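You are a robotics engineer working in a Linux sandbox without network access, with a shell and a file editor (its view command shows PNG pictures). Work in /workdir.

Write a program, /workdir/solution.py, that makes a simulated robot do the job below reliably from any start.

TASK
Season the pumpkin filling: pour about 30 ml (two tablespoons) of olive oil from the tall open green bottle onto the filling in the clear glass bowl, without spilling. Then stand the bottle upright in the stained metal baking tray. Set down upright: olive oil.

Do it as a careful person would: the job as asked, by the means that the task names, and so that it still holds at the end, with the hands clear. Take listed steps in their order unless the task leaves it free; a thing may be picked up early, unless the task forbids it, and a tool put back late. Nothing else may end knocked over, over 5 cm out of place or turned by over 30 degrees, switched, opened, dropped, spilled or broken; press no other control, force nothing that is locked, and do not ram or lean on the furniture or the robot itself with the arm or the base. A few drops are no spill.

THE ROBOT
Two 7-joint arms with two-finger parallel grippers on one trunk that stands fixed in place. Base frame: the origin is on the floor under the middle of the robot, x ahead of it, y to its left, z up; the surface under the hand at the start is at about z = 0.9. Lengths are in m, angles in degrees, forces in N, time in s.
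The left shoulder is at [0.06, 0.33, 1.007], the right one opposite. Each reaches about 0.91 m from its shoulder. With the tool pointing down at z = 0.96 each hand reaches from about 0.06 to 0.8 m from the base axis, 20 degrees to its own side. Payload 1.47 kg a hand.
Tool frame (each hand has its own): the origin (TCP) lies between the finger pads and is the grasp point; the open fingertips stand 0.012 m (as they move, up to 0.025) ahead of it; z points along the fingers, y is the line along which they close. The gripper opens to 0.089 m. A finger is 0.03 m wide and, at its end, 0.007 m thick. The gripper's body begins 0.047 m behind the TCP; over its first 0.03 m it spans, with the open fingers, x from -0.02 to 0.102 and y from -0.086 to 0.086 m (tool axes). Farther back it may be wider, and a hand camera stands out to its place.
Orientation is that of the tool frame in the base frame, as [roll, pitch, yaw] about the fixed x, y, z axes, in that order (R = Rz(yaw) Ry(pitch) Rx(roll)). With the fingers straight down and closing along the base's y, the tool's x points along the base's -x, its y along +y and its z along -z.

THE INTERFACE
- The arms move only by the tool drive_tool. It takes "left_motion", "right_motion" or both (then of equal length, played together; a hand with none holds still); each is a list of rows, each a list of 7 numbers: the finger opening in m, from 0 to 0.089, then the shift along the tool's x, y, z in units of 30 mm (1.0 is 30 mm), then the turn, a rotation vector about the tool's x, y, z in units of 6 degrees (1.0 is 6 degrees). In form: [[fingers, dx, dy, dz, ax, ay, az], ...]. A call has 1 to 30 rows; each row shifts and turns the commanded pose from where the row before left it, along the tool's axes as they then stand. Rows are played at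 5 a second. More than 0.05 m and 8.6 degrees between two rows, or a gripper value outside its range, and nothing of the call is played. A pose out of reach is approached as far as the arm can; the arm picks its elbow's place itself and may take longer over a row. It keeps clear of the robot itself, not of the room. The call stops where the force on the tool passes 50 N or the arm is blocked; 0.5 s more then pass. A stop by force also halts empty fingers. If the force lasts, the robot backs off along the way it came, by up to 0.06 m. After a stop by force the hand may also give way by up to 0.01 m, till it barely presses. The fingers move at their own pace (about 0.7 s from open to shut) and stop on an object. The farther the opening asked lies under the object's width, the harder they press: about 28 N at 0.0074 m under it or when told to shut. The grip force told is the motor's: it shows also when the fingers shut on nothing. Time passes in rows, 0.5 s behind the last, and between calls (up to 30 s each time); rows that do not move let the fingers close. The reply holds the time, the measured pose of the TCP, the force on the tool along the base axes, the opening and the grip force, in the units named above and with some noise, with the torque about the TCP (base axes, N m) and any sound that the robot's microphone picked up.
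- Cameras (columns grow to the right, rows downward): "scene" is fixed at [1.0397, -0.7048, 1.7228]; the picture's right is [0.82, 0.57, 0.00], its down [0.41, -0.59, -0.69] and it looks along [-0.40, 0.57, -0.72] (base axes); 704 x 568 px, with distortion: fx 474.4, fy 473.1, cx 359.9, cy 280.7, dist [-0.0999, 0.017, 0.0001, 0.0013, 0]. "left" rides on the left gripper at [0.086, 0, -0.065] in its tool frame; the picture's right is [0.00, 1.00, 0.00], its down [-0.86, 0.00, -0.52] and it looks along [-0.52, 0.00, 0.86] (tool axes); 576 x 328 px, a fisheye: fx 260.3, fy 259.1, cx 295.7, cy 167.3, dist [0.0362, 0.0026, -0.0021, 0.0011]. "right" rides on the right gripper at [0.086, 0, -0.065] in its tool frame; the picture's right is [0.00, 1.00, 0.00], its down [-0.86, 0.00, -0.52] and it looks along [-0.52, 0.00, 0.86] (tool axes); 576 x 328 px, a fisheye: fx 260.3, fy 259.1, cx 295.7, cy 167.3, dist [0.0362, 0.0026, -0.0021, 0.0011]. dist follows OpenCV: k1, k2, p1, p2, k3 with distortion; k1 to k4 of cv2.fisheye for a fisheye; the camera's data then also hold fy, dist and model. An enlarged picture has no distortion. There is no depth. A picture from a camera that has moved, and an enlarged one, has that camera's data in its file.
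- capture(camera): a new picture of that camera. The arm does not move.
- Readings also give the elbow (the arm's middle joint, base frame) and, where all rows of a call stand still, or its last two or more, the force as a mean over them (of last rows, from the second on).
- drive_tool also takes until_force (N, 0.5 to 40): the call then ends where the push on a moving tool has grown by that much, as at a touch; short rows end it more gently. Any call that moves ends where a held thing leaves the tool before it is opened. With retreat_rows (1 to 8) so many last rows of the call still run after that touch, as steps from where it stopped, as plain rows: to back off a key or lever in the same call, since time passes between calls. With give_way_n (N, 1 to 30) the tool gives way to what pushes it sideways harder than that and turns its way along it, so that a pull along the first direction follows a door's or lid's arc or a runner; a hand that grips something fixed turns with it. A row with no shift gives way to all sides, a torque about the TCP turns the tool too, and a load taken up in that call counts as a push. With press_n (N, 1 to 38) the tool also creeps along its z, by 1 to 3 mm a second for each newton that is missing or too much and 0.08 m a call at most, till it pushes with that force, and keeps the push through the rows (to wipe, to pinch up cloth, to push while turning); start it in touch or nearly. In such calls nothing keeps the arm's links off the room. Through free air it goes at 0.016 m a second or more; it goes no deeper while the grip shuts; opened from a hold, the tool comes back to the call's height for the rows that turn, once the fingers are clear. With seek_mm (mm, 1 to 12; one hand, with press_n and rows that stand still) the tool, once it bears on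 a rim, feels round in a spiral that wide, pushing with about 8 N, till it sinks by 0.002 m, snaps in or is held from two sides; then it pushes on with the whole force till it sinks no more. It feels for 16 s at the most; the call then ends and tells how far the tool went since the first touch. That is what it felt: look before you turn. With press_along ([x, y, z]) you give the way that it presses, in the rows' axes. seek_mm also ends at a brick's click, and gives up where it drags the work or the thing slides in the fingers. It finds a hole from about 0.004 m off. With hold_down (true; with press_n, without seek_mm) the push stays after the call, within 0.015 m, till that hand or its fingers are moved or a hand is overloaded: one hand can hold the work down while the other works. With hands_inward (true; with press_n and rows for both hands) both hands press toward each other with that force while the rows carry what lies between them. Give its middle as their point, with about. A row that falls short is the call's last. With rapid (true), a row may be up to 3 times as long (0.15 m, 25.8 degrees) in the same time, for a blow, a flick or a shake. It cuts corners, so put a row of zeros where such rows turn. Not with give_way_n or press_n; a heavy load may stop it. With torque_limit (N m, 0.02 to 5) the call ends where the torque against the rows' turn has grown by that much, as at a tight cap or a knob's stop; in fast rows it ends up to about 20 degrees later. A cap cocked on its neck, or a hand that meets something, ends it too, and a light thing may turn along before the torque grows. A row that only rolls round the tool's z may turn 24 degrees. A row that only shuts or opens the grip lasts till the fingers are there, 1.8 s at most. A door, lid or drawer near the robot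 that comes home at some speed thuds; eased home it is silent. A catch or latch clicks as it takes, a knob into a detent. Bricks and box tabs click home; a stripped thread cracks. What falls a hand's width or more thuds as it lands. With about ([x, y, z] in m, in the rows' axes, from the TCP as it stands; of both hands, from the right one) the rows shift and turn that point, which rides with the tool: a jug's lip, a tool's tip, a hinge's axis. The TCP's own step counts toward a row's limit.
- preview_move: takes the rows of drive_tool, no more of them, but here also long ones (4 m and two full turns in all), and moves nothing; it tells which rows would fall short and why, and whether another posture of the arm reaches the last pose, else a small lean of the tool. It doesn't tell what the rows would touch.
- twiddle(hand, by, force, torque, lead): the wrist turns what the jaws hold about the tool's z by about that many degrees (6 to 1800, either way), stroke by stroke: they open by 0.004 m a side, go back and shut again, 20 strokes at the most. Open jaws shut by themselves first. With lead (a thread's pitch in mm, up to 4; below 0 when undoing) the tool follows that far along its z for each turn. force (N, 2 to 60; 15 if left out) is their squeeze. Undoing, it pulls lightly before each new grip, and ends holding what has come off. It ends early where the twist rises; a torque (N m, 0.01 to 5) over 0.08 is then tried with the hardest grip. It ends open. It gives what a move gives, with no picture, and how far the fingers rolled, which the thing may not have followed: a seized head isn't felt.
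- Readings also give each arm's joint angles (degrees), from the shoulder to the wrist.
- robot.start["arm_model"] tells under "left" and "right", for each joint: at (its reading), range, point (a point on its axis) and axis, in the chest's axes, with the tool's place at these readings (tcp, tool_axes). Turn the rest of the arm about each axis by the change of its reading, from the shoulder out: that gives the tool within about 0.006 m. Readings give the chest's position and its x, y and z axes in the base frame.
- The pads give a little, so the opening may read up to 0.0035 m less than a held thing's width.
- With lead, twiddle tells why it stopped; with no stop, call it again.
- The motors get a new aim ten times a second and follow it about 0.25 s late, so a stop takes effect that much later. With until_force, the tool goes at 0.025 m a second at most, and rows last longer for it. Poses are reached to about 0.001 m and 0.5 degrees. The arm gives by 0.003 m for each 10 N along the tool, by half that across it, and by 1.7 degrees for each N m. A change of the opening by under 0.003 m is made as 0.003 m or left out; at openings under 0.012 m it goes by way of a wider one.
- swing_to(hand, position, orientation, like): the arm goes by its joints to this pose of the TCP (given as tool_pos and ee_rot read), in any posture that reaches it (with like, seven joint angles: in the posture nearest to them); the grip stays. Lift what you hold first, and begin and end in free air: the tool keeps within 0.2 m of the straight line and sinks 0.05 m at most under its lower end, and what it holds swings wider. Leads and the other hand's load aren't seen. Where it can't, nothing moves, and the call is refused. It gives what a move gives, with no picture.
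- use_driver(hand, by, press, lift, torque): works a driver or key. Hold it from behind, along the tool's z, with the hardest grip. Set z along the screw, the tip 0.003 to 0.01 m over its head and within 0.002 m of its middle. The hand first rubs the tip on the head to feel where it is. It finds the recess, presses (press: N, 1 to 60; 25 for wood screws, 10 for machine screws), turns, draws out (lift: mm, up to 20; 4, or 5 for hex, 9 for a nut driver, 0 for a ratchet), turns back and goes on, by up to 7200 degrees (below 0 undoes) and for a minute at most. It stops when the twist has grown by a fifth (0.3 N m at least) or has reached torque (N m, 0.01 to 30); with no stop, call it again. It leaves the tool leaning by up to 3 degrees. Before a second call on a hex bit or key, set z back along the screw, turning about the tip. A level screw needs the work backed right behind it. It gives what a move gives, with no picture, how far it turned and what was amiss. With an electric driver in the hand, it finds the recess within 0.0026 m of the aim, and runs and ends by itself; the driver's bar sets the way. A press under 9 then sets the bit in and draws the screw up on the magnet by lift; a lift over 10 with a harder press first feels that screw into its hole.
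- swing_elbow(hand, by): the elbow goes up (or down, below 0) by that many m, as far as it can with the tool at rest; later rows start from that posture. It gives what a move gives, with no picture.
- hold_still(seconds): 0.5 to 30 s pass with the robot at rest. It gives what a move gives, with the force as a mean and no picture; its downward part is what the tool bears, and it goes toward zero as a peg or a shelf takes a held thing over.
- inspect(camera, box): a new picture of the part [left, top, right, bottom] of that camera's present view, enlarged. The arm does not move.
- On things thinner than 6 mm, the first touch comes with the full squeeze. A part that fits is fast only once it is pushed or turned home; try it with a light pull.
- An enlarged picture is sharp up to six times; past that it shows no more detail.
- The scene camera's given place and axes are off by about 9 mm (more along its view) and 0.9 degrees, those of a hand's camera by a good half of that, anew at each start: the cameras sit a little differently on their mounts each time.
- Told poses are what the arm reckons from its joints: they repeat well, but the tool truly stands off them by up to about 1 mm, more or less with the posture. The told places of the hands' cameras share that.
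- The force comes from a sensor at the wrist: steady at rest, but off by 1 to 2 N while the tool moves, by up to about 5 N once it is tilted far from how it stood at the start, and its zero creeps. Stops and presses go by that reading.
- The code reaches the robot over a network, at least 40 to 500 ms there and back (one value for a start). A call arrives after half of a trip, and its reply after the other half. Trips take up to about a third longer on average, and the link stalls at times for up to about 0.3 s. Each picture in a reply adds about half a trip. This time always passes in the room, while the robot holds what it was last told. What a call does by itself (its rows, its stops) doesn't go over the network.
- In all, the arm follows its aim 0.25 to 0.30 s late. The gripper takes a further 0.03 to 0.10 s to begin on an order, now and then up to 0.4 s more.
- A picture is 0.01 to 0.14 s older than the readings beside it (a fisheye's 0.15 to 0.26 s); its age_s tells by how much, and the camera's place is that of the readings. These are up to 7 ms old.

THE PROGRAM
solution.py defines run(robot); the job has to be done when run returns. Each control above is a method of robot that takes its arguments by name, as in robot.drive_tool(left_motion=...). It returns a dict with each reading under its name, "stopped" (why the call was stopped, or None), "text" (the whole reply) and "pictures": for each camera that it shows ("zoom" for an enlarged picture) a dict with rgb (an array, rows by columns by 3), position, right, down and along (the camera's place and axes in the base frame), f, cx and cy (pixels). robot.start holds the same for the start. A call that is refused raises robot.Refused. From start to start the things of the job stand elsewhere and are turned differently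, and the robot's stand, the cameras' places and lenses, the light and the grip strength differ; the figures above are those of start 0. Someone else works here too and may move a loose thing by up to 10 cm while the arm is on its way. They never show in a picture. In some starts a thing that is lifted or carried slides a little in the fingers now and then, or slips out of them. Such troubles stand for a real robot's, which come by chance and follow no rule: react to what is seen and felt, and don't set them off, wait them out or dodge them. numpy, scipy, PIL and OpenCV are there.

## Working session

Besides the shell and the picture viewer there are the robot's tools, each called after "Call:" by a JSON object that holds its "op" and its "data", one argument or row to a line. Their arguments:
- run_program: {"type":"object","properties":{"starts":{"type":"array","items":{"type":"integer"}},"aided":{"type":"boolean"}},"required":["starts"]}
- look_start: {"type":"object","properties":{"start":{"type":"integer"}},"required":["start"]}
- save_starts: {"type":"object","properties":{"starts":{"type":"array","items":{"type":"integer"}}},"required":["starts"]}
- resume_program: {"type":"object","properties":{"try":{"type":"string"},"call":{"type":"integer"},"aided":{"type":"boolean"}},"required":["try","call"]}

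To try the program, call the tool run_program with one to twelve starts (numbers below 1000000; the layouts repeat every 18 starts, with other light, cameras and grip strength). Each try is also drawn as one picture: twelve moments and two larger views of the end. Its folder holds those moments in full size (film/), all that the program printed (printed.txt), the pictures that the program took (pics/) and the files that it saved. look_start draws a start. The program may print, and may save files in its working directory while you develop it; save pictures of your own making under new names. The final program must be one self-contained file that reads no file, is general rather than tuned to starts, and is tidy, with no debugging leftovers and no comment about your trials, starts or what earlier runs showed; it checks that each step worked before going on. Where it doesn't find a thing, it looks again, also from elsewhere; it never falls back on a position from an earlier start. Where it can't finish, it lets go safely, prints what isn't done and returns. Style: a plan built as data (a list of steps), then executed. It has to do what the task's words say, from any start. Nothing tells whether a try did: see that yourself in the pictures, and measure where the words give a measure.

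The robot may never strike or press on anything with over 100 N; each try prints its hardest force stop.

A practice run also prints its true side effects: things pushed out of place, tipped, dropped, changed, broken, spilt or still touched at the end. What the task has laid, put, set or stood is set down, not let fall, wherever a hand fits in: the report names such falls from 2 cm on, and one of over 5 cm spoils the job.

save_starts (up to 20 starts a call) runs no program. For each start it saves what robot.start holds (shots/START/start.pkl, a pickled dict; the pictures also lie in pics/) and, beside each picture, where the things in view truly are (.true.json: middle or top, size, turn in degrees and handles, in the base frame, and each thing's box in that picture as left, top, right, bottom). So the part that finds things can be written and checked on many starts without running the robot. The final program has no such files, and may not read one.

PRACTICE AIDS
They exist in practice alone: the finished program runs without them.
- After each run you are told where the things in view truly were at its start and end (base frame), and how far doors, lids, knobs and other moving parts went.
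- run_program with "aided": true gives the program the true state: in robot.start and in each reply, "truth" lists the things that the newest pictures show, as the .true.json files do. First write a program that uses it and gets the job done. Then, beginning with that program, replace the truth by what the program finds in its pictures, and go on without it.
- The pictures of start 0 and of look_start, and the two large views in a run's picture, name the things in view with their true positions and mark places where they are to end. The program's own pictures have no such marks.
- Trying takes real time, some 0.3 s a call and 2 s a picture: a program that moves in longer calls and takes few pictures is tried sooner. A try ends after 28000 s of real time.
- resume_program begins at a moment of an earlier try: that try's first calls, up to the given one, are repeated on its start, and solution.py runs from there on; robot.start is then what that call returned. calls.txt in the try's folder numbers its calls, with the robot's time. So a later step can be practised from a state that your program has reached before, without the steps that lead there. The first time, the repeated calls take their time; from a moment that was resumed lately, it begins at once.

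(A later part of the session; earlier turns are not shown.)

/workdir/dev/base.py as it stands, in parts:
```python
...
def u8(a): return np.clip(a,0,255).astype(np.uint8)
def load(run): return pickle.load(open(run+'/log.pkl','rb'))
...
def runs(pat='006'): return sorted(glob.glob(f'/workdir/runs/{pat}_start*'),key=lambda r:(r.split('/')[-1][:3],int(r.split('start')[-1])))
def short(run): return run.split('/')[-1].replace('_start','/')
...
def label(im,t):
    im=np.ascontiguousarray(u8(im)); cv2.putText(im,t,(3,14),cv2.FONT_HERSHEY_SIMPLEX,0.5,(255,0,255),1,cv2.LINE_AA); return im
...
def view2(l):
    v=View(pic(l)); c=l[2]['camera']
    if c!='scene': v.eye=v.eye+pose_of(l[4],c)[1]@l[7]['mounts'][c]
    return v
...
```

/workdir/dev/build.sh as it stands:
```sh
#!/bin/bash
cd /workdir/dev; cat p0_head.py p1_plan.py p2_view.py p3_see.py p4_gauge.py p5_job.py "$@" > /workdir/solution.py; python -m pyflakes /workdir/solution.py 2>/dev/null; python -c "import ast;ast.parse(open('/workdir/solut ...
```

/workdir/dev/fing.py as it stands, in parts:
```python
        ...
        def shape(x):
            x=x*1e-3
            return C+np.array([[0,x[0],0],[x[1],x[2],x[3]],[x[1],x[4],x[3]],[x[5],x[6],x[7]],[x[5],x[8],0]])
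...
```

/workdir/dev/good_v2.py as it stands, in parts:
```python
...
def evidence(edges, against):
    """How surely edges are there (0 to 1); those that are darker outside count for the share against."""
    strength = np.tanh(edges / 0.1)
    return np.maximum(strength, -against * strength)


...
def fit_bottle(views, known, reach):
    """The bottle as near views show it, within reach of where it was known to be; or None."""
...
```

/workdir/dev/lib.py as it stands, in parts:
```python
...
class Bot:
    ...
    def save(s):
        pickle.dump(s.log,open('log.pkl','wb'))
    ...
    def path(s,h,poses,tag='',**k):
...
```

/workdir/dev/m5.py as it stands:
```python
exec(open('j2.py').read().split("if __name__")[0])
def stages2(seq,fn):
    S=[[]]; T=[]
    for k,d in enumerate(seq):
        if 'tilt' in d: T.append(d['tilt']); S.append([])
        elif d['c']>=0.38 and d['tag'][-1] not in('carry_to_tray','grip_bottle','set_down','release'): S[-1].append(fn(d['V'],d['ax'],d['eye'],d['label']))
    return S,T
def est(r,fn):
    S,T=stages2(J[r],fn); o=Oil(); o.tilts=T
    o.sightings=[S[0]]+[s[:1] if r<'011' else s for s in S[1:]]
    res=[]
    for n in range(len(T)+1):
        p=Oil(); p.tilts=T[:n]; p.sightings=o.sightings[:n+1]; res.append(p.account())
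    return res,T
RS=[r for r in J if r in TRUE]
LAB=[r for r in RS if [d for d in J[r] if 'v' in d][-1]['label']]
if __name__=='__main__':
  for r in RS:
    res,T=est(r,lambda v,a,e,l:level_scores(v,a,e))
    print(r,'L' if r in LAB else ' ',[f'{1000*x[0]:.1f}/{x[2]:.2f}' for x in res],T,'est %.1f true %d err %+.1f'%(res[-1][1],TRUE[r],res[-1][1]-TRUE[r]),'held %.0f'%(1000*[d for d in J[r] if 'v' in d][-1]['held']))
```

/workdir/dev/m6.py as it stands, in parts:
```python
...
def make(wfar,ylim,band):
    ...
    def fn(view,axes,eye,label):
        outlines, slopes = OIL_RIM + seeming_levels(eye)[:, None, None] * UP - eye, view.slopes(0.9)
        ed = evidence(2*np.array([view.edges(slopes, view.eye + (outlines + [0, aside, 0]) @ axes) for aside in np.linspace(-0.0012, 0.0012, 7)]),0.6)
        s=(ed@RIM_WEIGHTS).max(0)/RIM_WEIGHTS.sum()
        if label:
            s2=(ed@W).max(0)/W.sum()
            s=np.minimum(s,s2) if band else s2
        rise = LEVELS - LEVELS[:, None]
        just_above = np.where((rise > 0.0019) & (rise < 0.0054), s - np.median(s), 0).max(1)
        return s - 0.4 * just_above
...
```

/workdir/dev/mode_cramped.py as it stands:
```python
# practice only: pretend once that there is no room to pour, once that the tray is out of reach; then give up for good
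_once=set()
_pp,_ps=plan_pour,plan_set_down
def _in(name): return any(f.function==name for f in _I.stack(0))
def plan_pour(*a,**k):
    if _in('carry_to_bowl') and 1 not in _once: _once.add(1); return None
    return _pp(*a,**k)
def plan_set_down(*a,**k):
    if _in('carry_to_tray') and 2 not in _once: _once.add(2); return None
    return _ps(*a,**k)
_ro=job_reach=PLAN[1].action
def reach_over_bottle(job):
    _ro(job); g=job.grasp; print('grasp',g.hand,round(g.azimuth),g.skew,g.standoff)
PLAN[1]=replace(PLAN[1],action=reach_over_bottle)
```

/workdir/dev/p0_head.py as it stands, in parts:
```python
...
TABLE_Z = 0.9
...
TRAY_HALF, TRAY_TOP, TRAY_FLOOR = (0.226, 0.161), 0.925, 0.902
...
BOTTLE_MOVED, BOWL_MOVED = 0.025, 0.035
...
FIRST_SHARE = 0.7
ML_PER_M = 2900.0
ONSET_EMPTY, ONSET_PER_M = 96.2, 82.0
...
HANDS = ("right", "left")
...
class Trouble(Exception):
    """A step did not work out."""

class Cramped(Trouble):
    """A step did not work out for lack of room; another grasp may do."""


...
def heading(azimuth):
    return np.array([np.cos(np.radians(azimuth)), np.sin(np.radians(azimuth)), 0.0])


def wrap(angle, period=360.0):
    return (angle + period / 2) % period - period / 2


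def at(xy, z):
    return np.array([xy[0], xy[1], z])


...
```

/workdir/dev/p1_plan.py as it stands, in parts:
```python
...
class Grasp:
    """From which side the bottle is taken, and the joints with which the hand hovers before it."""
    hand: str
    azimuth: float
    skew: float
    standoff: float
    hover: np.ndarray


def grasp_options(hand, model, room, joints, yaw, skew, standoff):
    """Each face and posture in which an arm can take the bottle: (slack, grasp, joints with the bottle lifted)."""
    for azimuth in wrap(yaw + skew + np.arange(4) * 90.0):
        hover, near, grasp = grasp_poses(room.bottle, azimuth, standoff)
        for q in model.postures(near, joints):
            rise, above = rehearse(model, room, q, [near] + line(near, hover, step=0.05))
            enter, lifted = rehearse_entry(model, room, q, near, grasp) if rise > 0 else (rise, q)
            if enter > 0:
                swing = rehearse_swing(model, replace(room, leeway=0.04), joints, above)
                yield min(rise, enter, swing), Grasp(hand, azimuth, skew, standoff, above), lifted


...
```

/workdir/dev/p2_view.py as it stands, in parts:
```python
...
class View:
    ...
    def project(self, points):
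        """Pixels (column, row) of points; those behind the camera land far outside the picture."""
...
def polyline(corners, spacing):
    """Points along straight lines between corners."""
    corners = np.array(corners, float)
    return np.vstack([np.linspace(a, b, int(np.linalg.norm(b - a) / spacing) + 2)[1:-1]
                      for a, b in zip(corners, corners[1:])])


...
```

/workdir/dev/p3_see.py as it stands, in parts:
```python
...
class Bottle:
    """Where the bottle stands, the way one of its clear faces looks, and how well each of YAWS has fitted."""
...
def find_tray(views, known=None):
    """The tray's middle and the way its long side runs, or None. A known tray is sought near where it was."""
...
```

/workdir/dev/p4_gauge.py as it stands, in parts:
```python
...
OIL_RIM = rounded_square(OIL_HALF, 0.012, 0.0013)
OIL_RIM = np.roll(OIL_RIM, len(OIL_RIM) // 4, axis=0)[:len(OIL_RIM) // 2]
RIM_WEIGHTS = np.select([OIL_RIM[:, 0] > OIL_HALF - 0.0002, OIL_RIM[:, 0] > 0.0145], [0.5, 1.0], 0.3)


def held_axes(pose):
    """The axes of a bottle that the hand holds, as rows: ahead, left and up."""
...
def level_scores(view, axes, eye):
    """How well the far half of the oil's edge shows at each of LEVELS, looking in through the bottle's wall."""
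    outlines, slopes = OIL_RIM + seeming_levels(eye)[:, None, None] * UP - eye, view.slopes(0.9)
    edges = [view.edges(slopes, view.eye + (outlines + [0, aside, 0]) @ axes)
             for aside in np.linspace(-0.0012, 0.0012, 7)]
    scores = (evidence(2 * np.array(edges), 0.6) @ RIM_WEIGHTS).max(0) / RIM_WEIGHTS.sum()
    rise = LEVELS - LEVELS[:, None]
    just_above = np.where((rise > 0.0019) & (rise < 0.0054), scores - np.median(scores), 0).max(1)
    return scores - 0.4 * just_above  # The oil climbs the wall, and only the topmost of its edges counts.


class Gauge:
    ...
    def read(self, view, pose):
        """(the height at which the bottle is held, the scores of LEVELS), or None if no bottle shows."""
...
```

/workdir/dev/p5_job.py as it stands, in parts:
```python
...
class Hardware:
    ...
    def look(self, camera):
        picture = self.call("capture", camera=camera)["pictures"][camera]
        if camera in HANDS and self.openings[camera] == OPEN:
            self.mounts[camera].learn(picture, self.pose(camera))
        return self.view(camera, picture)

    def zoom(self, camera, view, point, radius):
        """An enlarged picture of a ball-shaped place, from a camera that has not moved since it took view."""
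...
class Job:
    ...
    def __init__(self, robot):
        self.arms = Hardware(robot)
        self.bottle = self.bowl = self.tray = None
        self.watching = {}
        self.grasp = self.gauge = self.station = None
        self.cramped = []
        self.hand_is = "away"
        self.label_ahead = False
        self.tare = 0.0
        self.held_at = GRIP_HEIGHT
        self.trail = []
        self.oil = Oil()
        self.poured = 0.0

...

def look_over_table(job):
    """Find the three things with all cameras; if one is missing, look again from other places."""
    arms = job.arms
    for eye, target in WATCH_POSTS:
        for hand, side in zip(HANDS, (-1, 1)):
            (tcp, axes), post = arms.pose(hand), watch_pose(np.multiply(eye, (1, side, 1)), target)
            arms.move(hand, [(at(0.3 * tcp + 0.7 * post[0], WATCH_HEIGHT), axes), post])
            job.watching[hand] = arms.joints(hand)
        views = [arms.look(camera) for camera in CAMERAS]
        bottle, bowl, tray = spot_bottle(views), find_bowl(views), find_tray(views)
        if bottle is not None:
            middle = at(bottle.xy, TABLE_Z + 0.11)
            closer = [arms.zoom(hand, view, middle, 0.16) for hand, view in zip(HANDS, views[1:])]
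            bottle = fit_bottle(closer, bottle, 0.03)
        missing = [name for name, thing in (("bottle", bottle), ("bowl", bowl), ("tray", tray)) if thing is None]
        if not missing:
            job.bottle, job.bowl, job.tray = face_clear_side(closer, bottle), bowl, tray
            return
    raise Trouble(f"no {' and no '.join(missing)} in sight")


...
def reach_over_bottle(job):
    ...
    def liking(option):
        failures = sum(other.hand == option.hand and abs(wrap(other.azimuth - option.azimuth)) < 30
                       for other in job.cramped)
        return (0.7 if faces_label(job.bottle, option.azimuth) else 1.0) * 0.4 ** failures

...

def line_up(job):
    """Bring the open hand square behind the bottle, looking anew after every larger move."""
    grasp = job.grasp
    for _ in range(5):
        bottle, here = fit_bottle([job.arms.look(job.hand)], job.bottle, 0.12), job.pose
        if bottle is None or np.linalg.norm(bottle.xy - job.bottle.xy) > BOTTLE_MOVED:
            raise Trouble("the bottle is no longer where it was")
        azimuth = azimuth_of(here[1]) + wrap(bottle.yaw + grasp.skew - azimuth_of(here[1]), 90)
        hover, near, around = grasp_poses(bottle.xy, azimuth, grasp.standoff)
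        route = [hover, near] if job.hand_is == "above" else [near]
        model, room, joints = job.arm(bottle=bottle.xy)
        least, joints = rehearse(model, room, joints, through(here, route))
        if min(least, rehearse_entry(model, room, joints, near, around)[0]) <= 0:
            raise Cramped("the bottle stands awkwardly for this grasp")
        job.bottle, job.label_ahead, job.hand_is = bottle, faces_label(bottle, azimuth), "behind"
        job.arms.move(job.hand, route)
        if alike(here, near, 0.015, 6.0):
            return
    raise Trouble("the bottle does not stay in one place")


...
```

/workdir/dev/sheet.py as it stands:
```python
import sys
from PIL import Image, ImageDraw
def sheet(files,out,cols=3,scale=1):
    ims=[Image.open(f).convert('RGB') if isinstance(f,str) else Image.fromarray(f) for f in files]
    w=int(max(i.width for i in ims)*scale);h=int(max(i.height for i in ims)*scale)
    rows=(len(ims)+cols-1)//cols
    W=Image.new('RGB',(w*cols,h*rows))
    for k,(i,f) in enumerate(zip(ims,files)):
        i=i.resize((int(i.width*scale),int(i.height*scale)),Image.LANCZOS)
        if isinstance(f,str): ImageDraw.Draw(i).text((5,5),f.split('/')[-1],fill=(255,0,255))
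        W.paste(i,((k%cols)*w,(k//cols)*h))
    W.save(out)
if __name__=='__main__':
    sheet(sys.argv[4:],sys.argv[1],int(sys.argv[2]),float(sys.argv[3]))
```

```bash
cd /workdir/dev; sed -i '1s/.*/exec(open("m5.py").read().split("\\nif __name__")[0])/' m6.py; python m6.py
```

```text
[[0.6, 26.5], [5.8, 26.5], [11.0, 26.5], [16.2, 26.4], [21.0, 24.6], [24.6, 21.0], [26.4, 16.2], [26.5, 11.0], [26.5, 5.8], [26.5, 0.6], [26.5, -4.5], [26.5, -9.7], [26.5, -14.9], [25.2, -19.8], [22.0, -23.8], [17.4, -26.1], [12.3, -26.5], [7.1, -26.5], [1.9, -26.5]] [0.3 0.3 0.3 1.  1.  1.  0.5 0.5 0.5 0.5 0.5 0.5 0.5 1.  1.  1.  0.3 0.3
 0.3]
(1, 0, 0) [-0.7  0.4  3.9 -3.3 -2.  -3.5 -0.3 -2.5  2.  -2.5  2.6 -1.1 -0.3 -3.3
 -2.  -2.6] mean -1.0 sd 2.2 margins [0.04 0.04 0.11 0.15 0.21 0.25 0.29 0.31] 0.58
(0, 0.0215, 0) [ 2.9  0.4 -2.6 -4.7 -0.5 -2.8  1.2 -1.1  2.7 -1.8  0.5 -0.4 -0.3 -2.5
 -1.3 -4.8] mean -1.0 sd 2.2 margins [0.01 0.25 0.28 0.28 0.29 0.29 0.31 0.32] 0.64
     009/47 ['166.0/0.47', '157.3/0.01']
     009/51 ['154.8/0.88', '146.0/0.33']
     010/52 ['165.8/0.92', '157.0/0.72']
     011/105 ['165.5/1.01', '159.0/1.10', '155.8/0.87']
     011/106 ['156.3/0.31', '150.3/0.45', '146.8/0.51', '146.0/0.63']
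     016/144 ['151.8/0.65', '144.0/0.44', '141.0/0.62']
     016/145 ['173.5/0.87', '165.8/0.93', '162.8/0.99']
     016/147 ['158.5/0.41', '151.0/0.28', '147.5/0.53']
     016/148 ['184.0/0.29', '176.3/0.93', '173.8/0.75']
     016/150 ['155.3/0.65', '148.5/0.72', '144.5/0.67']
     016/151 ['144.0/0.25', '135.3/0.32', '132.3/0.37']
     016/152 ['175.8/0.28', '168.3/0.81', '164.5/0.67']
     016/154 ['174.0/0.29', '165.8/0.82', '163.8/0.87']
     016/157 ['159.0/0.57', '151.3/0.99', '148.5/0.81']
     016/161 ['144.5/0.61', '138.8/0.78', '134.3/0.67']
     016/303 ['155.3/1.00', '148.5/0.90', '144.5/0.40']
(0, 0.0215, 1) [-0.7  0.4 -2.6 -3.3 -0.5 -3.5  0.5 -1.8  2.7 -1.8  3.4 -1.1 -0.3 -3.3
 -1.3 -3.4] mean -1.0 sd 2.0 margins [0.25 0.26 0.27 0.29 0.3  0.31 0.36 0.37] 0.67
     009/47 ['166.5/0.62', '159.5/0.27']
     009/51 ['154.5/0.89', '145.8/0.38']
     010/52 ['166.0/0.68', '157.3/0.67']
     011/105 ['166.0/0.85', '159.0/1.01', '155.8/0.76']
     011/106 ['156.8/0.57', '151.3/0.76', '148.0/0.49', '147.0/0.26']
     016/144 ['152.0/0.93', '144.5/0.57', '141.5/0.66']
     016/145 ['173.5/0.98', '165.8/0.77', '163.0/0.94']
     016/147 ['159.0/0.30', '152.3/0.37', '148.3/0.36']
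     016/148 ['184.0/0.25', '176.3/1.08', '173.8/0.86']
     016/150 ['155.3/0.75', '149.0/0.70', '144.5/0.64']
     016/151 ['144.0/0.31', '136.3/0.48', '132.5/0.42']
     016/152 ['175.5/0.43', '168.3/1.16', '164.5/0.63']
     016/154 ['174.0/0.46', '165.5/0.91', '163.8/0.97']
     016/157 ['159.0/0.84', '151.3/1.18', '148.8/0.80']
     016/161 ['144.3/0.47', '138.5/0.85', '133.8/0.61']
     016/303 ['155.0/1.00', '148.3/0.72', '143.8/0.29']
(0.3, 0.0215, 0) [-1.4  1.1 -2.6 -4.7 -1.3 -2.8  1.2 -2.5  2.7 -1.8  2.6 -0.4 -0.3 -2.5
 -1.3 -3.4] mean -1.1 sd 2.1 margins [0.21 0.22 0.23 0.27 0.29 0.3  0.33 0.34] 0.63
(0, 0.018, 0) [-1.4  0.4 -2.6 -4.7 -1.3 -3.5  1.2 -2.5  2.7 -1.8  1.2 -0.4 -0.3 -1.8
 -2.  -3.4] mean -1.3 sd 1.9 margins [0.19 0.19 0.24 0.26 0.29 0.3  0.32 0.36] 0.65
(0, 0.018, 1) [-1.4  0.4 -2.6 -3.3 -2.7 -3.5 -0.3 -1.8  2.7 -1.8  2.6 -1.1 -0.3 -3.3
 -1.3 -3.4] mean -1.3 sd 1.9 margins [0.26 0.28 0.31 0.33 0.35 0.37 0.38 0.4 ] 0.67
```

```bash
cd /workdir/dev; sed -e 's/        if label:/        if True:/' -e '/^for par in/,$d' m6.py > m7.py; cat >> m7.py <<'E'
for par in ((1,0,0),(0,0.0215,1),(0,0.02,1),(0,0.018,1)):
  for name,S in (('clear',[r for r in RS if r not in LAB]),('label',LAB)):
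    R=[est(r,make(*par))[0] for r in S]; E=np.array([x[-1][1]-TRUE[r] for x,r in zip(R,S)]); m=np.array([y[2] for x in R for y in x])
    t=np.array([TRUE[r] for r in S])
    print(par,name,'mean %.1f sd %.1f'%(E.mean(),E.std()),E.min().round(1),E.max().round(1),'ratio',(t.sum()/(t+E).sum()).round(3),'margins',np.round(np.sort(m)[:8],2),m.mean().round(2))
E
python m7.py
```

```text
[[0.6, 26.5], [5.8, 26.5], [11.0, 26.5], [16.2, 26.4], [21.0, 24.6], [24.6, 21.0], [26.4, 16.2], [26.5, 11.0], [26.5, 5.8], [26.5, 0.6], [26.5, -4.5], [26.5, -9.7], [26.5, -14.9], [25.2, -19.8], [22.0, -23.8], [17.4, -26.1], [12.3, -26.5], [7.1, -26.5], [1.9, -26.5]] [0.3 0.3 0.3 1.  1.  1.  0.5 0.5 0.5 0.5 0.5 0.5 0.5 1.  1.  1.  0.3 0.3
 0.3]
(1, 0, 0) clear mean -0.4 sd 1.7 -4.1 3.6 ratio 1.017 margins [0.22 0.26 0.28 0.3  0.34 0.38 0.39 0.41] 0.69
(1, 0, 0) label mean -1.0 sd 2.2 -3.5 3.9 ratio 1.032 margins [0.04 0.04 0.11 0.15 0.21 0.25 0.29 0.31] 0.58
(0, 0.0215, 1) clear mean -0.2 sd 2.1 -5.6 3.6 ratio 1.009 margins [0.17 0.21 0.3  0.31 0.32 0.32 0.32 0.33] 0.64
(0, 0.0215, 1) label mean -1.0 sd 2.0 -3.5 3.4 ratio 1.036 margins [0.25 0.26 0.27 0.29 0.3  0.31 0.36 0.37] 0.67
(0, 0.02, 1) clear mean -0.4 sd 2.0 -5.6 3.6 ratio 1.016 margins [0.21 0.27 0.28 0.29 0.31 0.32 0.33 0.33] 0.65
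(0, 0.02, 1) label mean -1.0 sd 2.0 -3.5 3.4 ratio 1.036 margins [0.26 0.28 0.28 0.3  0.31 0.34 0.35 0.38] 0.67
(0, 0.018, 1) clear mean -0.4 sd 1.9 -4.4 3.6 ratio 1.016 margins [0.2  0.25 0.28 0.32 0.32 0.34 0.35 0.38] 0.66
(0, 0.018, 1) label mean -1.3 sd 1.9 -3.5 2.7 ratio 1.045 margins [0.26 0.28 0.31 0.33 0.35 0.37 0.38 0.4 ] 0.67
```

```bash
cd /workdir/dev; python - <<'E'
import re
def sub(f,a,b,n=1):
    s=open(f).read(); assert s.count(a)>=1,(f,a); 
    if n: assert s.count(a)==n,(f,a,s.count(a))
    open(f,'w').write(s.replace(a,b))
sub('p0_head.py','ML_PER_M = 2900.0','ML_PER_M = 2970.0')
sub('p0_head.py','''class Cramped(Trouble):
    """A step did not work out for lack of room; another grasp may do."""''','''class Awkward(Trouble):
    """A step did not work out with this grasp; another one may do."""''')
sub('p4_gauge.py','''0.0145], [0.5, 1.0], 0.3)
''','''0.0145], [0.5, 1.0], 0.3)
# The edge has to show as a whole and also by its corners alone, which the top of a label does not reach.
RIM_WEIGHTS = np.column_stack([RIM_WEIGHTS, RIM_WEIGHTS * (np.abs(OIL_RIM[:, 1]) > 0.018)])
''')
sub('p4_gauge.py','''scores = (evidence(2 * np.array(edges), 0.6) @ RIM_WEIGHTS).max(0) / RIM_WEIGHTS.sum()''','''scores = ((evidence(2 * np.array(edges), 0.6) @ RIM_WEIGHTS).max(0) / RIM_WEIGHTS.sum(0)).min(1)''')
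sub('p1_plan.py','''    """From which side the bottle is taken, and the joints with which the hand hovers before it."""
    hand: str
''','''    """Where and from which side the bottle is taken, and the joints with which the hand hovers before it."""
    hand: str
    place: np.ndarray
''')
sub('p1_plan.py','Grasp(hand, azimuth, skew, standoff, above)','Grasp(hand, room.bottle, azimuth, skew, standoff, above)')
sub('p5_job.py','Cramped','Awkward',0)
sub('p5_job.py','.cramped','.given_up',0)
sub('p5_job.py','''abs(wrap(other.azimuth - option.azimuth)) < 30
                       for other in job.given_up)''','''abs(wrap(other.azimuth - option.azimuth)) < 30
                       for other in job.given_up if np.linalg.norm(other.place - option.place) < BOTTLE_MOVED)''')
sub('p5_job.py','''def look_over_table(job):''','''def zoom_on_bottle(arms, hand, view, bottle):
    return arms.zoom(hand, view, at(bottle.xy, TABLE_Z + 0.11), 0.16)


def look_over_table(job):''')
sub('p5_job.py','''            middle = at(bottle.xy, TABLE_Z + 0.11)
            closer = [arms.zoom(hand, view, middle, 0.16) for hand, view in zip(HANDS, views[1:])]
''','''            closer = [zoom_on_bottle(arms, hand, view, bottle) for hand, view in zip(HANDS, views[1:])]
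''')
sub('p5_job.py','''def line_up(job):''','''def look_at_bottle(job):
    """The standing bottle as the open hand sees it or, if it does not show from above, as the other hand does."""
    arms = job.arms
    bottle = fit_bottle([arms.look(job.hand)], job.bottle, 0.12)
    if bottle is None and job.hand_is == "above":
        bottle = fit_bottle([zoom_on_bottle(arms, job.idle, arms.look(job.idle), job.bottle)], job.bottle, 0.12)
    if bottle is None or np.linalg.norm(bottle.xy - job.bottle.xy) > BOTTLE_MOVED:
        raise Awkward("the bottle is not seen where it was")
    return bottle


def line_up(job):''')
sub('p5_job.py','''        bottle, here = fit_bottle([job.arms.look(job.hand)], job.bottle, 0.12), job.pose
        if bottle is None or np.linalg.norm(bottle.xy - job.bottle.xy) > BOTTLE_MOVED:
            raise Trouble("the bottle is no longer where it was")
''','''        bottle, here = look_at_bottle(job), job.pose
''')
E
sed -i 's/Cramped/Awkward/g' mode_cramped.py; cat mode_moved.py; ./build.sh aid2.py mode_spill.py; awk 'length>120' p[0-5]_*.py; diff <(cat p[0-5]_*.py) good_v2.py
```

```text
# practice only: make the program believe in wrong places, as if things had been moved after it looked
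_rng=np.random.default_rng(); _once=set()
def _off(): return 0.09*heading(_rng.uniform(0,360))[:2]
def _wrap(i,before=None,after=None):
    act=PLAN[i].action
    def action(job):
        first=i not in _once; _once.add(i)
        if first and before: before(job)
        act(job)
        if first and after: after(job)
    action.__name__=act.__name__
    for k,s in enumerate(PLAN): PLAN[k]=replace(s,action=action if s.action is act else s.action,resume=action if s.resume is act else s.resume)
def _b(job): o=_off(); print('bottle off',o.round(3)); job.bottle=replace(job.bottle,xy=job.bottle.xy+o)
def _w(job): o=_off(); print('bowl off',o.round(3)); job.bowl=job.bowl+o
def _t(job): o=_off(); print('tray off',o.round(3)); job.tray=(job.tray[0]+o,job.tray[1])
def _f(job): raise Trouble('pretend')
_wrap(0,after=_b); _wrap(5,before=_w); _wrap(7,before=_t); _wrap(10,after=_f)
1384 /workdir/solution.py
37c37
< ML_PER_M = 2970.0
---
> ML_PER_M = 2900.0
60,61c60,61
< class Awkward(Trouble):
<     """A step did not work out with this grasp; another one may do."""
---
> class Cramped(Trouble):
>     """A step did not work out for lack of room; another grasp may do."""
372c372
<     """Where and from which side the bottle is taken, and the joints with which the hand hovers before it."""
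---
>     """From which side the bottle is taken, and the joints with which the hand hovers before it."""
374d373
<     place: np.ndarray
390c389
<                 yield min(rise, enter, swing), Grasp(hand, room.bottle, azimuth, skew, standoff, above), lifted
---
>                 yield min(rise, enter, swing), Grasp(hand, azimuth, skew, standoff, above), lifted
733,734d731
< # The edge has to show as a whole and also by its corners alone, which the top of a label does not reach.
< RIM_WEIGHTS = np.column_stack([RIM_WEIGHTS, RIM_WEIGHTS * (np.abs(OIL_RIM[:, 1]) > 0.018)])
772c769
<     scores = ((evidence(2 * np.array(edges), 0.6) @ RIM_WEIGHTS).max(0) / RIM_WEIGHTS.sum(0)).min(1)
---
>     scores = (evidence(2 * np.array(edges), 0.6) @ RIM_WEIGHTS).max(0) / RIM_WEIGHTS.sum()
938c935
<         self.given_up = []
---
>         self.cramped = []
972,975d968
< def zoom_on_bottle(arms, hand, view, bottle):
<     return arms.zoom(hand, view, at(bottle.xy, TABLE_Z + 0.11), 0.16)
< 
< 
987c980,981
<             closer = [zoom_on_bottle(arms, hand, view, bottle) for hand, view in zip(HANDS, views[1:])]
---
>             middle = at(bottle.xy, TABLE_Z + 0.11)
>             closer = [arms.zoom(hand, view, middle, 0.16) for hand, view in zip(HANDS, views[1:])]
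1004c998
<                        for other in job.given_up if np.linalg.norm(other.place - option.place) < BOTTLE_MOVED)
---
>                        for other in job.cramped)
1015,1025d1008
< def look_at_bottle(job):
<     """The standing bottle as the open hand sees it or, if it does not show from above, as the other hand does."""
<     arms = job.arms
<     bottle = fit_bottle([arms.look(job.hand)], job.bottle, 0.12)
<     if bottle is None and job.hand_is == "above":
<         bottle = fit_bottle([zoom_on_bottle(arms, job.idle, arms.look(job.idle), job.bottle)], job.bottle, 0.12)
<     if bottle is None or np.linalg.norm(bottle.xy - job.bottle.xy) > BOTTLE_MOVED:
<         raise Awkward("the bottle is not seen where it was")
<     return bottle
< 
< 
1030c1013,1015
<         bottle, here = look_at_bottle(job), job.pose
---
>         bottle, here = fit_bottle([job.arms.look(job.hand)], job.bottle, 0.12), job.pose
>         if bottle is None or np.linalg.norm(bottle.xy - job.bottle.xy) > BOTTLE_MOVED:
>             raise Trouble("the bottle is no longer where it was")
1037c1022
<             raise Awkward("the bottle stands awkwardly for this grasp")
---
>             raise Cramped("the bottle stands awkwardly for this grasp")
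1121c1106
<                 raise Awkward("there is no room to pour with this grasp")
---
>                 raise Cramped("there is no room to pour with this grasp")
1193c1178
<             raise Awkward("the tray is out of reach with this grasp")
---
>             raise Cramped("the tray is out of reach with this grasp")
1278c1263
<     job.given_up.append(job.grasp)
---
>     job.cramped.append(job.grasp)
1335c1320
<             if isinstance(trouble, Awkward):
---
>             if isinstance(trouble, Cramped):
```

```bash
cd /workdir/dev; ./build.sh aid2.py
```

```text
1380 /workdir/solution.py
```

Call:
{"op": "run_program", "data": {
  "starts": [333,135,303,161],
  "aided": true
}}

```text
start 333: the program ran to its end; ended at 153 s after 97 calls; force stops 0; side effects: none; picture: runs/017_start333/film.png
truly, at the start (base frame, m): olive oil bottle middle [0.472, -0.309, 1.044], turned -104.0 degrees; glass mixing bowl middle [0.703, 0.052, 0.951], turned -90.0 degrees; baking tray top [0.689, -0.31, 0.902], turned -89.0 degrees; lid middle [0.4, -0.35, 0.91], turned -90.0 degrees
truly, at the end (base frame, m): olive oil bottle middle [0.67, -0.315, 1.046], turned -64.0 degrees; glass mixing bowl middle [0.703, 0.052, 0.951], turned -90.0 degrees; baking tray top [0.689, -0.31, 0.902], turned -89.0 degrees; stained baking tray middle [0.689, -0.31, 0.912], turned -89.0 degrees; lid middle [0.4, -0.35, 0.91], turned -90.0 degrees; pumpkin filling middle [0.698, 0.051, 0.932]
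Could not line up with the bottle: the bottle stands awkwardly for this grasp.
L 136.0 m 0.72 n 5 held 124
L 127.8 m 0.47 n 1 held 124
Tipped to 88.7 degrees: 25 ml poured so far.
L 125.3 m 0.56 n 1 held 124
Tipped to 87.9 degrees: 32 ml poured so far.
Done: about 32 ml poured, and the bottle stands in the tray.
t 152.6 left

start 135: the program ran to its end; ended at 200 s after 126 calls; force stops 0; side effects: none; picture: runs/017_start135/film.png
truly, at the start (base frame, m): olive oil bottle middle [0.472, -0.309, 1.044], turned -104.0 degrees; glass mixing bowl middle [0.703, 0.052, 0.951], turned -90.0 degrees; baking tray top [0.689, -0.31, 0.902], turned -89.0 degrees; lid middle [0.4, -0.35, 0.91], turned -90.0 degrees
truly, at the end (base frame, m): olive oil bottle middle [0.675, -0.282, 1.046], turned -122.0 degrees; glass mixing bowl middle [0.703, 0.052, 0.951], turned -90.0 degrees; baking tray top [0.689, -0.31, 0.902], turned -89.0 degrees; stained baking tray middle [0.689, -0.31, 0.912], turned -89.0 degrees; lid middle [0.4, -0.35, 0.91], turned -90.0 degrees; piece of pasta dough middle [0.569, -0.63, 0.916]; piece of pasta dough middle [0.688, -0.645, 0.917]
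Could not lift the bottle: the bottle has slipped from the grip.
Could not lift the bottle: the bottle has slid 21 mm down in the fingers.
L 140.8 m 0.60 n 6 held 130
L 133.5 m 0.63 n 1 held 131
Tipped to 88.3 degrees: 22 ml poured so far.
L 131.0 m 0.69 n 1 held 130
Tipped to 87.8 degrees: 29 ml poured so far.
Could not carry the bottle to the tray: the tray is not to be seen.
Done: about 29 ml poured, and the bottle stands in the tray.
t 200.2 right

start 303: the program ran to its end; ended at 113 s after 73 calls; force stops 0; side effects: none; picture: runs/017_start303/film.png
truly, at the start (base frame, m): olive oil bottle middle [0.274, 0.033, 1.044], turned 32.0 degrees; glass mixing bowl middle [0.603, 0.056, 0.951], turned -4.0 degrees; baking tray top [0.689, -0.31, 0.902], turned -89.0 degrees; pumpkin filling middle [0.603, 0.052, 0.932]; lid middle [0.4, -0.35, 0.91], turned -90.0 degrees
truly, at the end (base frame, m): olive oil bottle middle [0.681, -0.306, 1.046], turned -28.0 degrees; glass mixing bowl middle [0.603, 0.056, 0.951], turned -4.0 degrees; baking tray top [0.689, -0.31, 0.902], turned -89.0 degrees; stained baking tray middle [0.689, -0.31, 0.912], turned -89.0 degrees; piece of pasta dough middle [0.569, -0.63, 0.916]; lid middle [0.4, -0.35, 0.91], turned -90.0 degrees; piece of pasta dough middle [0.689, -0.644, 0.917]; burnt pumpkin scrap middle [0.782, -0.176, 0.904], turned -90.0 degrees
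L 155.0 m 1.01 n 4 held 126 label
L 147.5 m 0.29 n 1 held 126 label
Tipped to 87.2 degrees: 22 ml poured so far.
L 144.3 m 0.47 n 1 held 126 label
Tipped to 86.6 degrees: 32 ml poured so far.
Done: about 32 ml poured, and the bottle stands in the tray.
t 113.2 right

start 161: the program ran to its end; ended at 115 s after 69 calls; force stops 0; side effects: none; picture: runs/017_start161/film.png
truly, at the start (base frame, m): olive oil bottle middle [0.48, 0.025, 1.044], turned -3.0 degrees; glass mixing bowl middle [0.703, 0.102, 0.951], turned -90.0 degrees; baking tray top [0.689, -0.26, 0.902], turned -89.0 degrees; lid middle [0.4, -0.3, 0.91], turned -90.0 degrees
truly, at the end (base frame, m): olive oil bottle middle [0.68, -0.278, 1.046], turned -23.0 degrees; glass mixing bowl middle [0.703, 0.102, 0.951], turned -90.0 degrees; baking tray top [0.689, -0.26, 0.902], turned -89.0 degrees; stained baking tray middle [0.689, -0.26, 0.912], turned -89.0 degrees; lid middle [0.4, -0.3, 0.91], turned -90.0 degrees; burnt pumpkin scrap middle [0.782, -0.126, 0.904], turned -90.0 degrees
L 144.5 m 0.49 n 4 held 125
L 138.0 m 0.35 n 1 held 125
Tipped to 88.0 degrees: 19 ml poured so far.
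L 134.0 m 0.57 n 1 held 125
Tipped to 87.7 degrees: 31 ml poured so far.
Done: about 31 ml poured, and the bottle stands in the tray.
t 114.9 right
```

```bash
cd /workdir/dev; cat > m8.py <<'E'
exec(open('base.py').read())
L=load('/workdir/runs/017_start135'); ims=[]
V=[(i,l) for i,l in enumerate(L) if l[0]=='capture' and l[1] and l[1][0]=='carry_to_tray' and l[2]['camera']!=l[6]]
for i,l in V[:4]:
    v=view2(l); im=u8(v.rgb).copy(); tray=l[7]['tray']; print(i,l[2]['camera'],tray)
    c=[at(tray[0],TRAY_TOP)+a*TRAY_HALF[0]*heading(tray[1])+b*TRAY_HALF[1]*heading(tray[1]+90) for a,b in((1,1),(1,-1),(-1,-1),(-1,1),(1,1))]
    for p in v.project(polyline(c,0.03)): cv2.circle(im,tuple(int(x) for x in p),1,(255,0,0),-1)
    ims.append(label(im,str(i)))
L=load('/workdir/runs/017_start333')
for i,l in enumerate(L):
    if l[0] in('capture','inspect') and l[1] and l[1][0]=='line_up':
        v=view2(l); b=fit_bottle([v],Bottle(np.array(l[7]['bottle'][0]),l[7]['bottle'][1]),0.12); print(i,l[0],l[2]['camera'],l[6],l[7]['bottle'],b and (b.xy,b.yaw))
        if l[0]=='inspect': ims.append(label(v.rgb,f'333 {i}'))
ims=[np.pad(cv2.resize(m,None,fx=min(1,568/m.shape[0]),fy=min(1,568/m.shape[0])),((0,600),(0,704),(0,0)))[:568,:704] for m in ims]
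ims+=[0*ims[0]]*(len(ims)%2)
Image.fromarray(np.vstack([np.hstack(ims[k:k+2]) for k in range(0,len(ims),2)])).save('/tmp/m1.png')
E
python m8.py
```

```text
83 scene (array([ 0.675, -0.3  ]), np.int64(92))
84 left (array([ 0.675, -0.3  ]), np.int64(92))
106 scene (array([ 0.675, -0.3  ]), np.int64(92))
107 left (array([ 0.675, -0.3  ]), np.int64(92))
12 capture right right (array([ 0.468 , -0.3105]), np.float64(78.0)) None
13 capture left right (array([ 0.468 , -0.3105]), np.float64(78.0)) (array([ 0.47  , -0.3205]), np.float64(78.0))
14 inspect left right (array([ 0.468 , -0.3105]), np.float64(78.0)) (array([ 0.467 , -0.3115]), np.float64(72.0))
28 capture left left (array([ 0.4675, -0.311 ]), np.float64(78.0)) None
29 capture right left (array([ 0.4675, -0.311 ]), np.float64(78.0)) (array([ 0.4695, -0.309 ]), np.float64(78.0))
30 inspect right left (array([ 0.4675, -0.311 ]), np.float64(78.0)) (array([ 0.4685, -0.31  ]), np.float64(81.0))
32 capture left left (array([ 0.4685, -0.31  ]), np.float64(78.0)) (array([ 0.4695, -0.312 ]), np.float64(75.0))
```

View /tmp/m1.png

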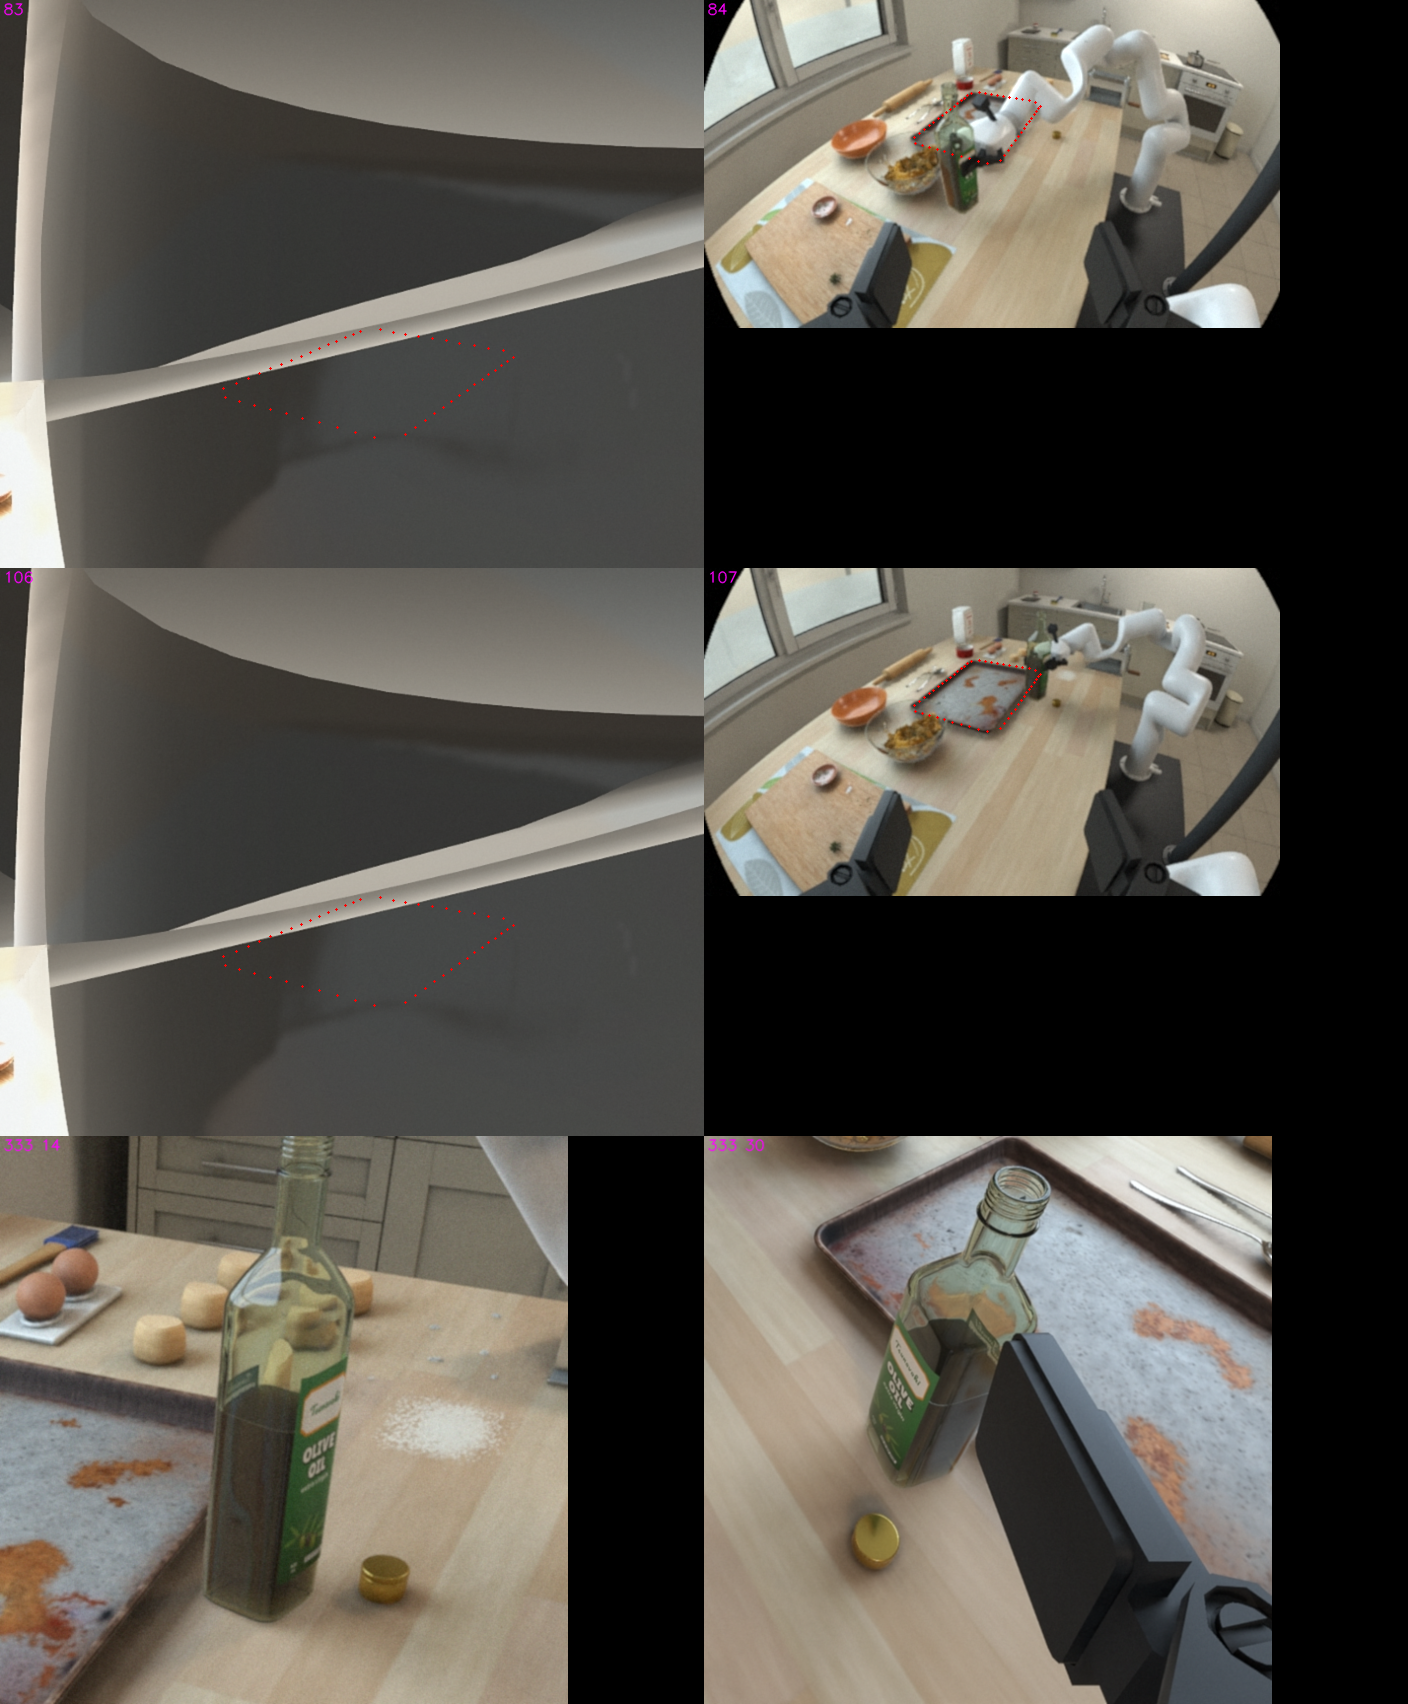

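```bash
cd /workdir/dev; cat > m9.py <<'E'
exec(open('base.py').read())
from multiprocessing import Pool
def work(run):
    if not os.path.exists(run+'/log.pkl'): return ''
    L=load(run); out=short(run)
    for i,l in enumerate(L):
        if l[0]=='capture' and l[1] and l[1][0] in('carry_to_tray','check_result') and l[2]['camera']=='scene':
            vs=[view2(l),view2(L[i+1])]; t=np.array(l[5]['baking tray']['top'])[:2]
            f=lambda vs:(lambda r:'None' if r is None else '%.0f'%(1000*np.linalg.norm(r[0]-t)))(find_tray(vs,l[7]['tray']))
            out+=f' | {l[1][0][:5]} {f(vs)}'
            if l[1][0]=='check_result': out+=' own '+f(vs+[view2(L[i-1])])+' only '+f([view2(L[i-1])])
    return out
with Pool(2) as P:
    for o in P.imap(work,runs('01[12467]')): print(o)
E
time python m9.py
```

```text
011/100 | carry 24 | carry 24 | check 28 own 15 only 16
011/101 | carry 20 | carry 20 | check 20 own 10 only None
011/102 | carry 15 | carry 15 | check 16 own 11 only 20
011/103 | carry 10 | carry 37 | check 32 own 10 only 22
011/104 | carry 32 | carry 37 | check 32 own 28 only 21
011/105 | carry 6 | carry 6 | check 6 own 11 only 22
011/106 | carry 22 | carry 22 | check 22 own 13 only 16
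011/107 | carry 45 | carry 40 | check 40 own 13 only 20
011/108 | carry 6 | carry 5 | check 1 own 6 only 10
011/109 | carry 16 | carry 16 | check 16 own 11 only 21
011/110 | carry 15 | carry 15 | check 10 own 15 only 24
011/111 | carry 10 | carry 4 | check 4 own 10 only 24
012/112 | carry 6 | carry 4 | check 9 own 4 only 20
012/113 | carry 11 | carry 4 | check 4 own 6 only 27
012/114 | carry 33 | carry 31 | check 33 own 66 only 11
012/115 | carry 15 | carry 15 | check 40 own 10 only 10
012/116 | carry 6 | carry 6 | check 6 own 6 only 15
012/117 | carry 17 | carry 9 | check 9 own 10 only 20
014/122 | carry 21 | carry 16 | carry 16 | check 16 own 16 only 28
014/123 | carry 10 | carry 11 | carry 13 | check 13 own 10 only 22
014/129 | carry 31 | carry 19 | carry 19 | check 20 own 20 only 29
014/135 | carry 25 | carry 31 | carry 25 | check 30 own None only 16
016/144 | carry 10 | carry 11 | check 11 own 4 only 17
016/145 | carry 11 | carry 11 | check 11 own 1 only 9
016/147 | carry 22 | carry 20 | check 20 own 25 only 20
016/148 | carry 15 | carry 15 | check 15 own 15 only 19
016/150 | carry 13 | carry 13 | check 13 own 10 only 5
016/151 | carry 15 | carry 15 | check 15 own 14 only 17
016/152 | carry 10 | carry 10 | check 13 own 13 only 17
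016/154 | carry 25 | carry 31 | check 31 own 26 only 13
016/157 | carry 30 | carry 30 | check 30 own 16 only 20
016/161 | carry 10 | carry 10 | check 10 own 10 only 16
016/303 | carry 13 | carry 13 | check 13 own 10 only 21
016/333 | carry 21 | carry 20 | check 20 own 20 only 17
017/135 | carry None | carry 33 | carry 31 | check None own None only 17
017/161 | carry 22 | carry 27 | check 10 own 10 only 10
017/303 | carry 10 | carry 13 | check 13 own 10 only 24
017/333 | carry 20 | carry 20 | check 20 own 14 only 11
real	0m31.424s
user	0m57.734s
sys	0m1.435s
```

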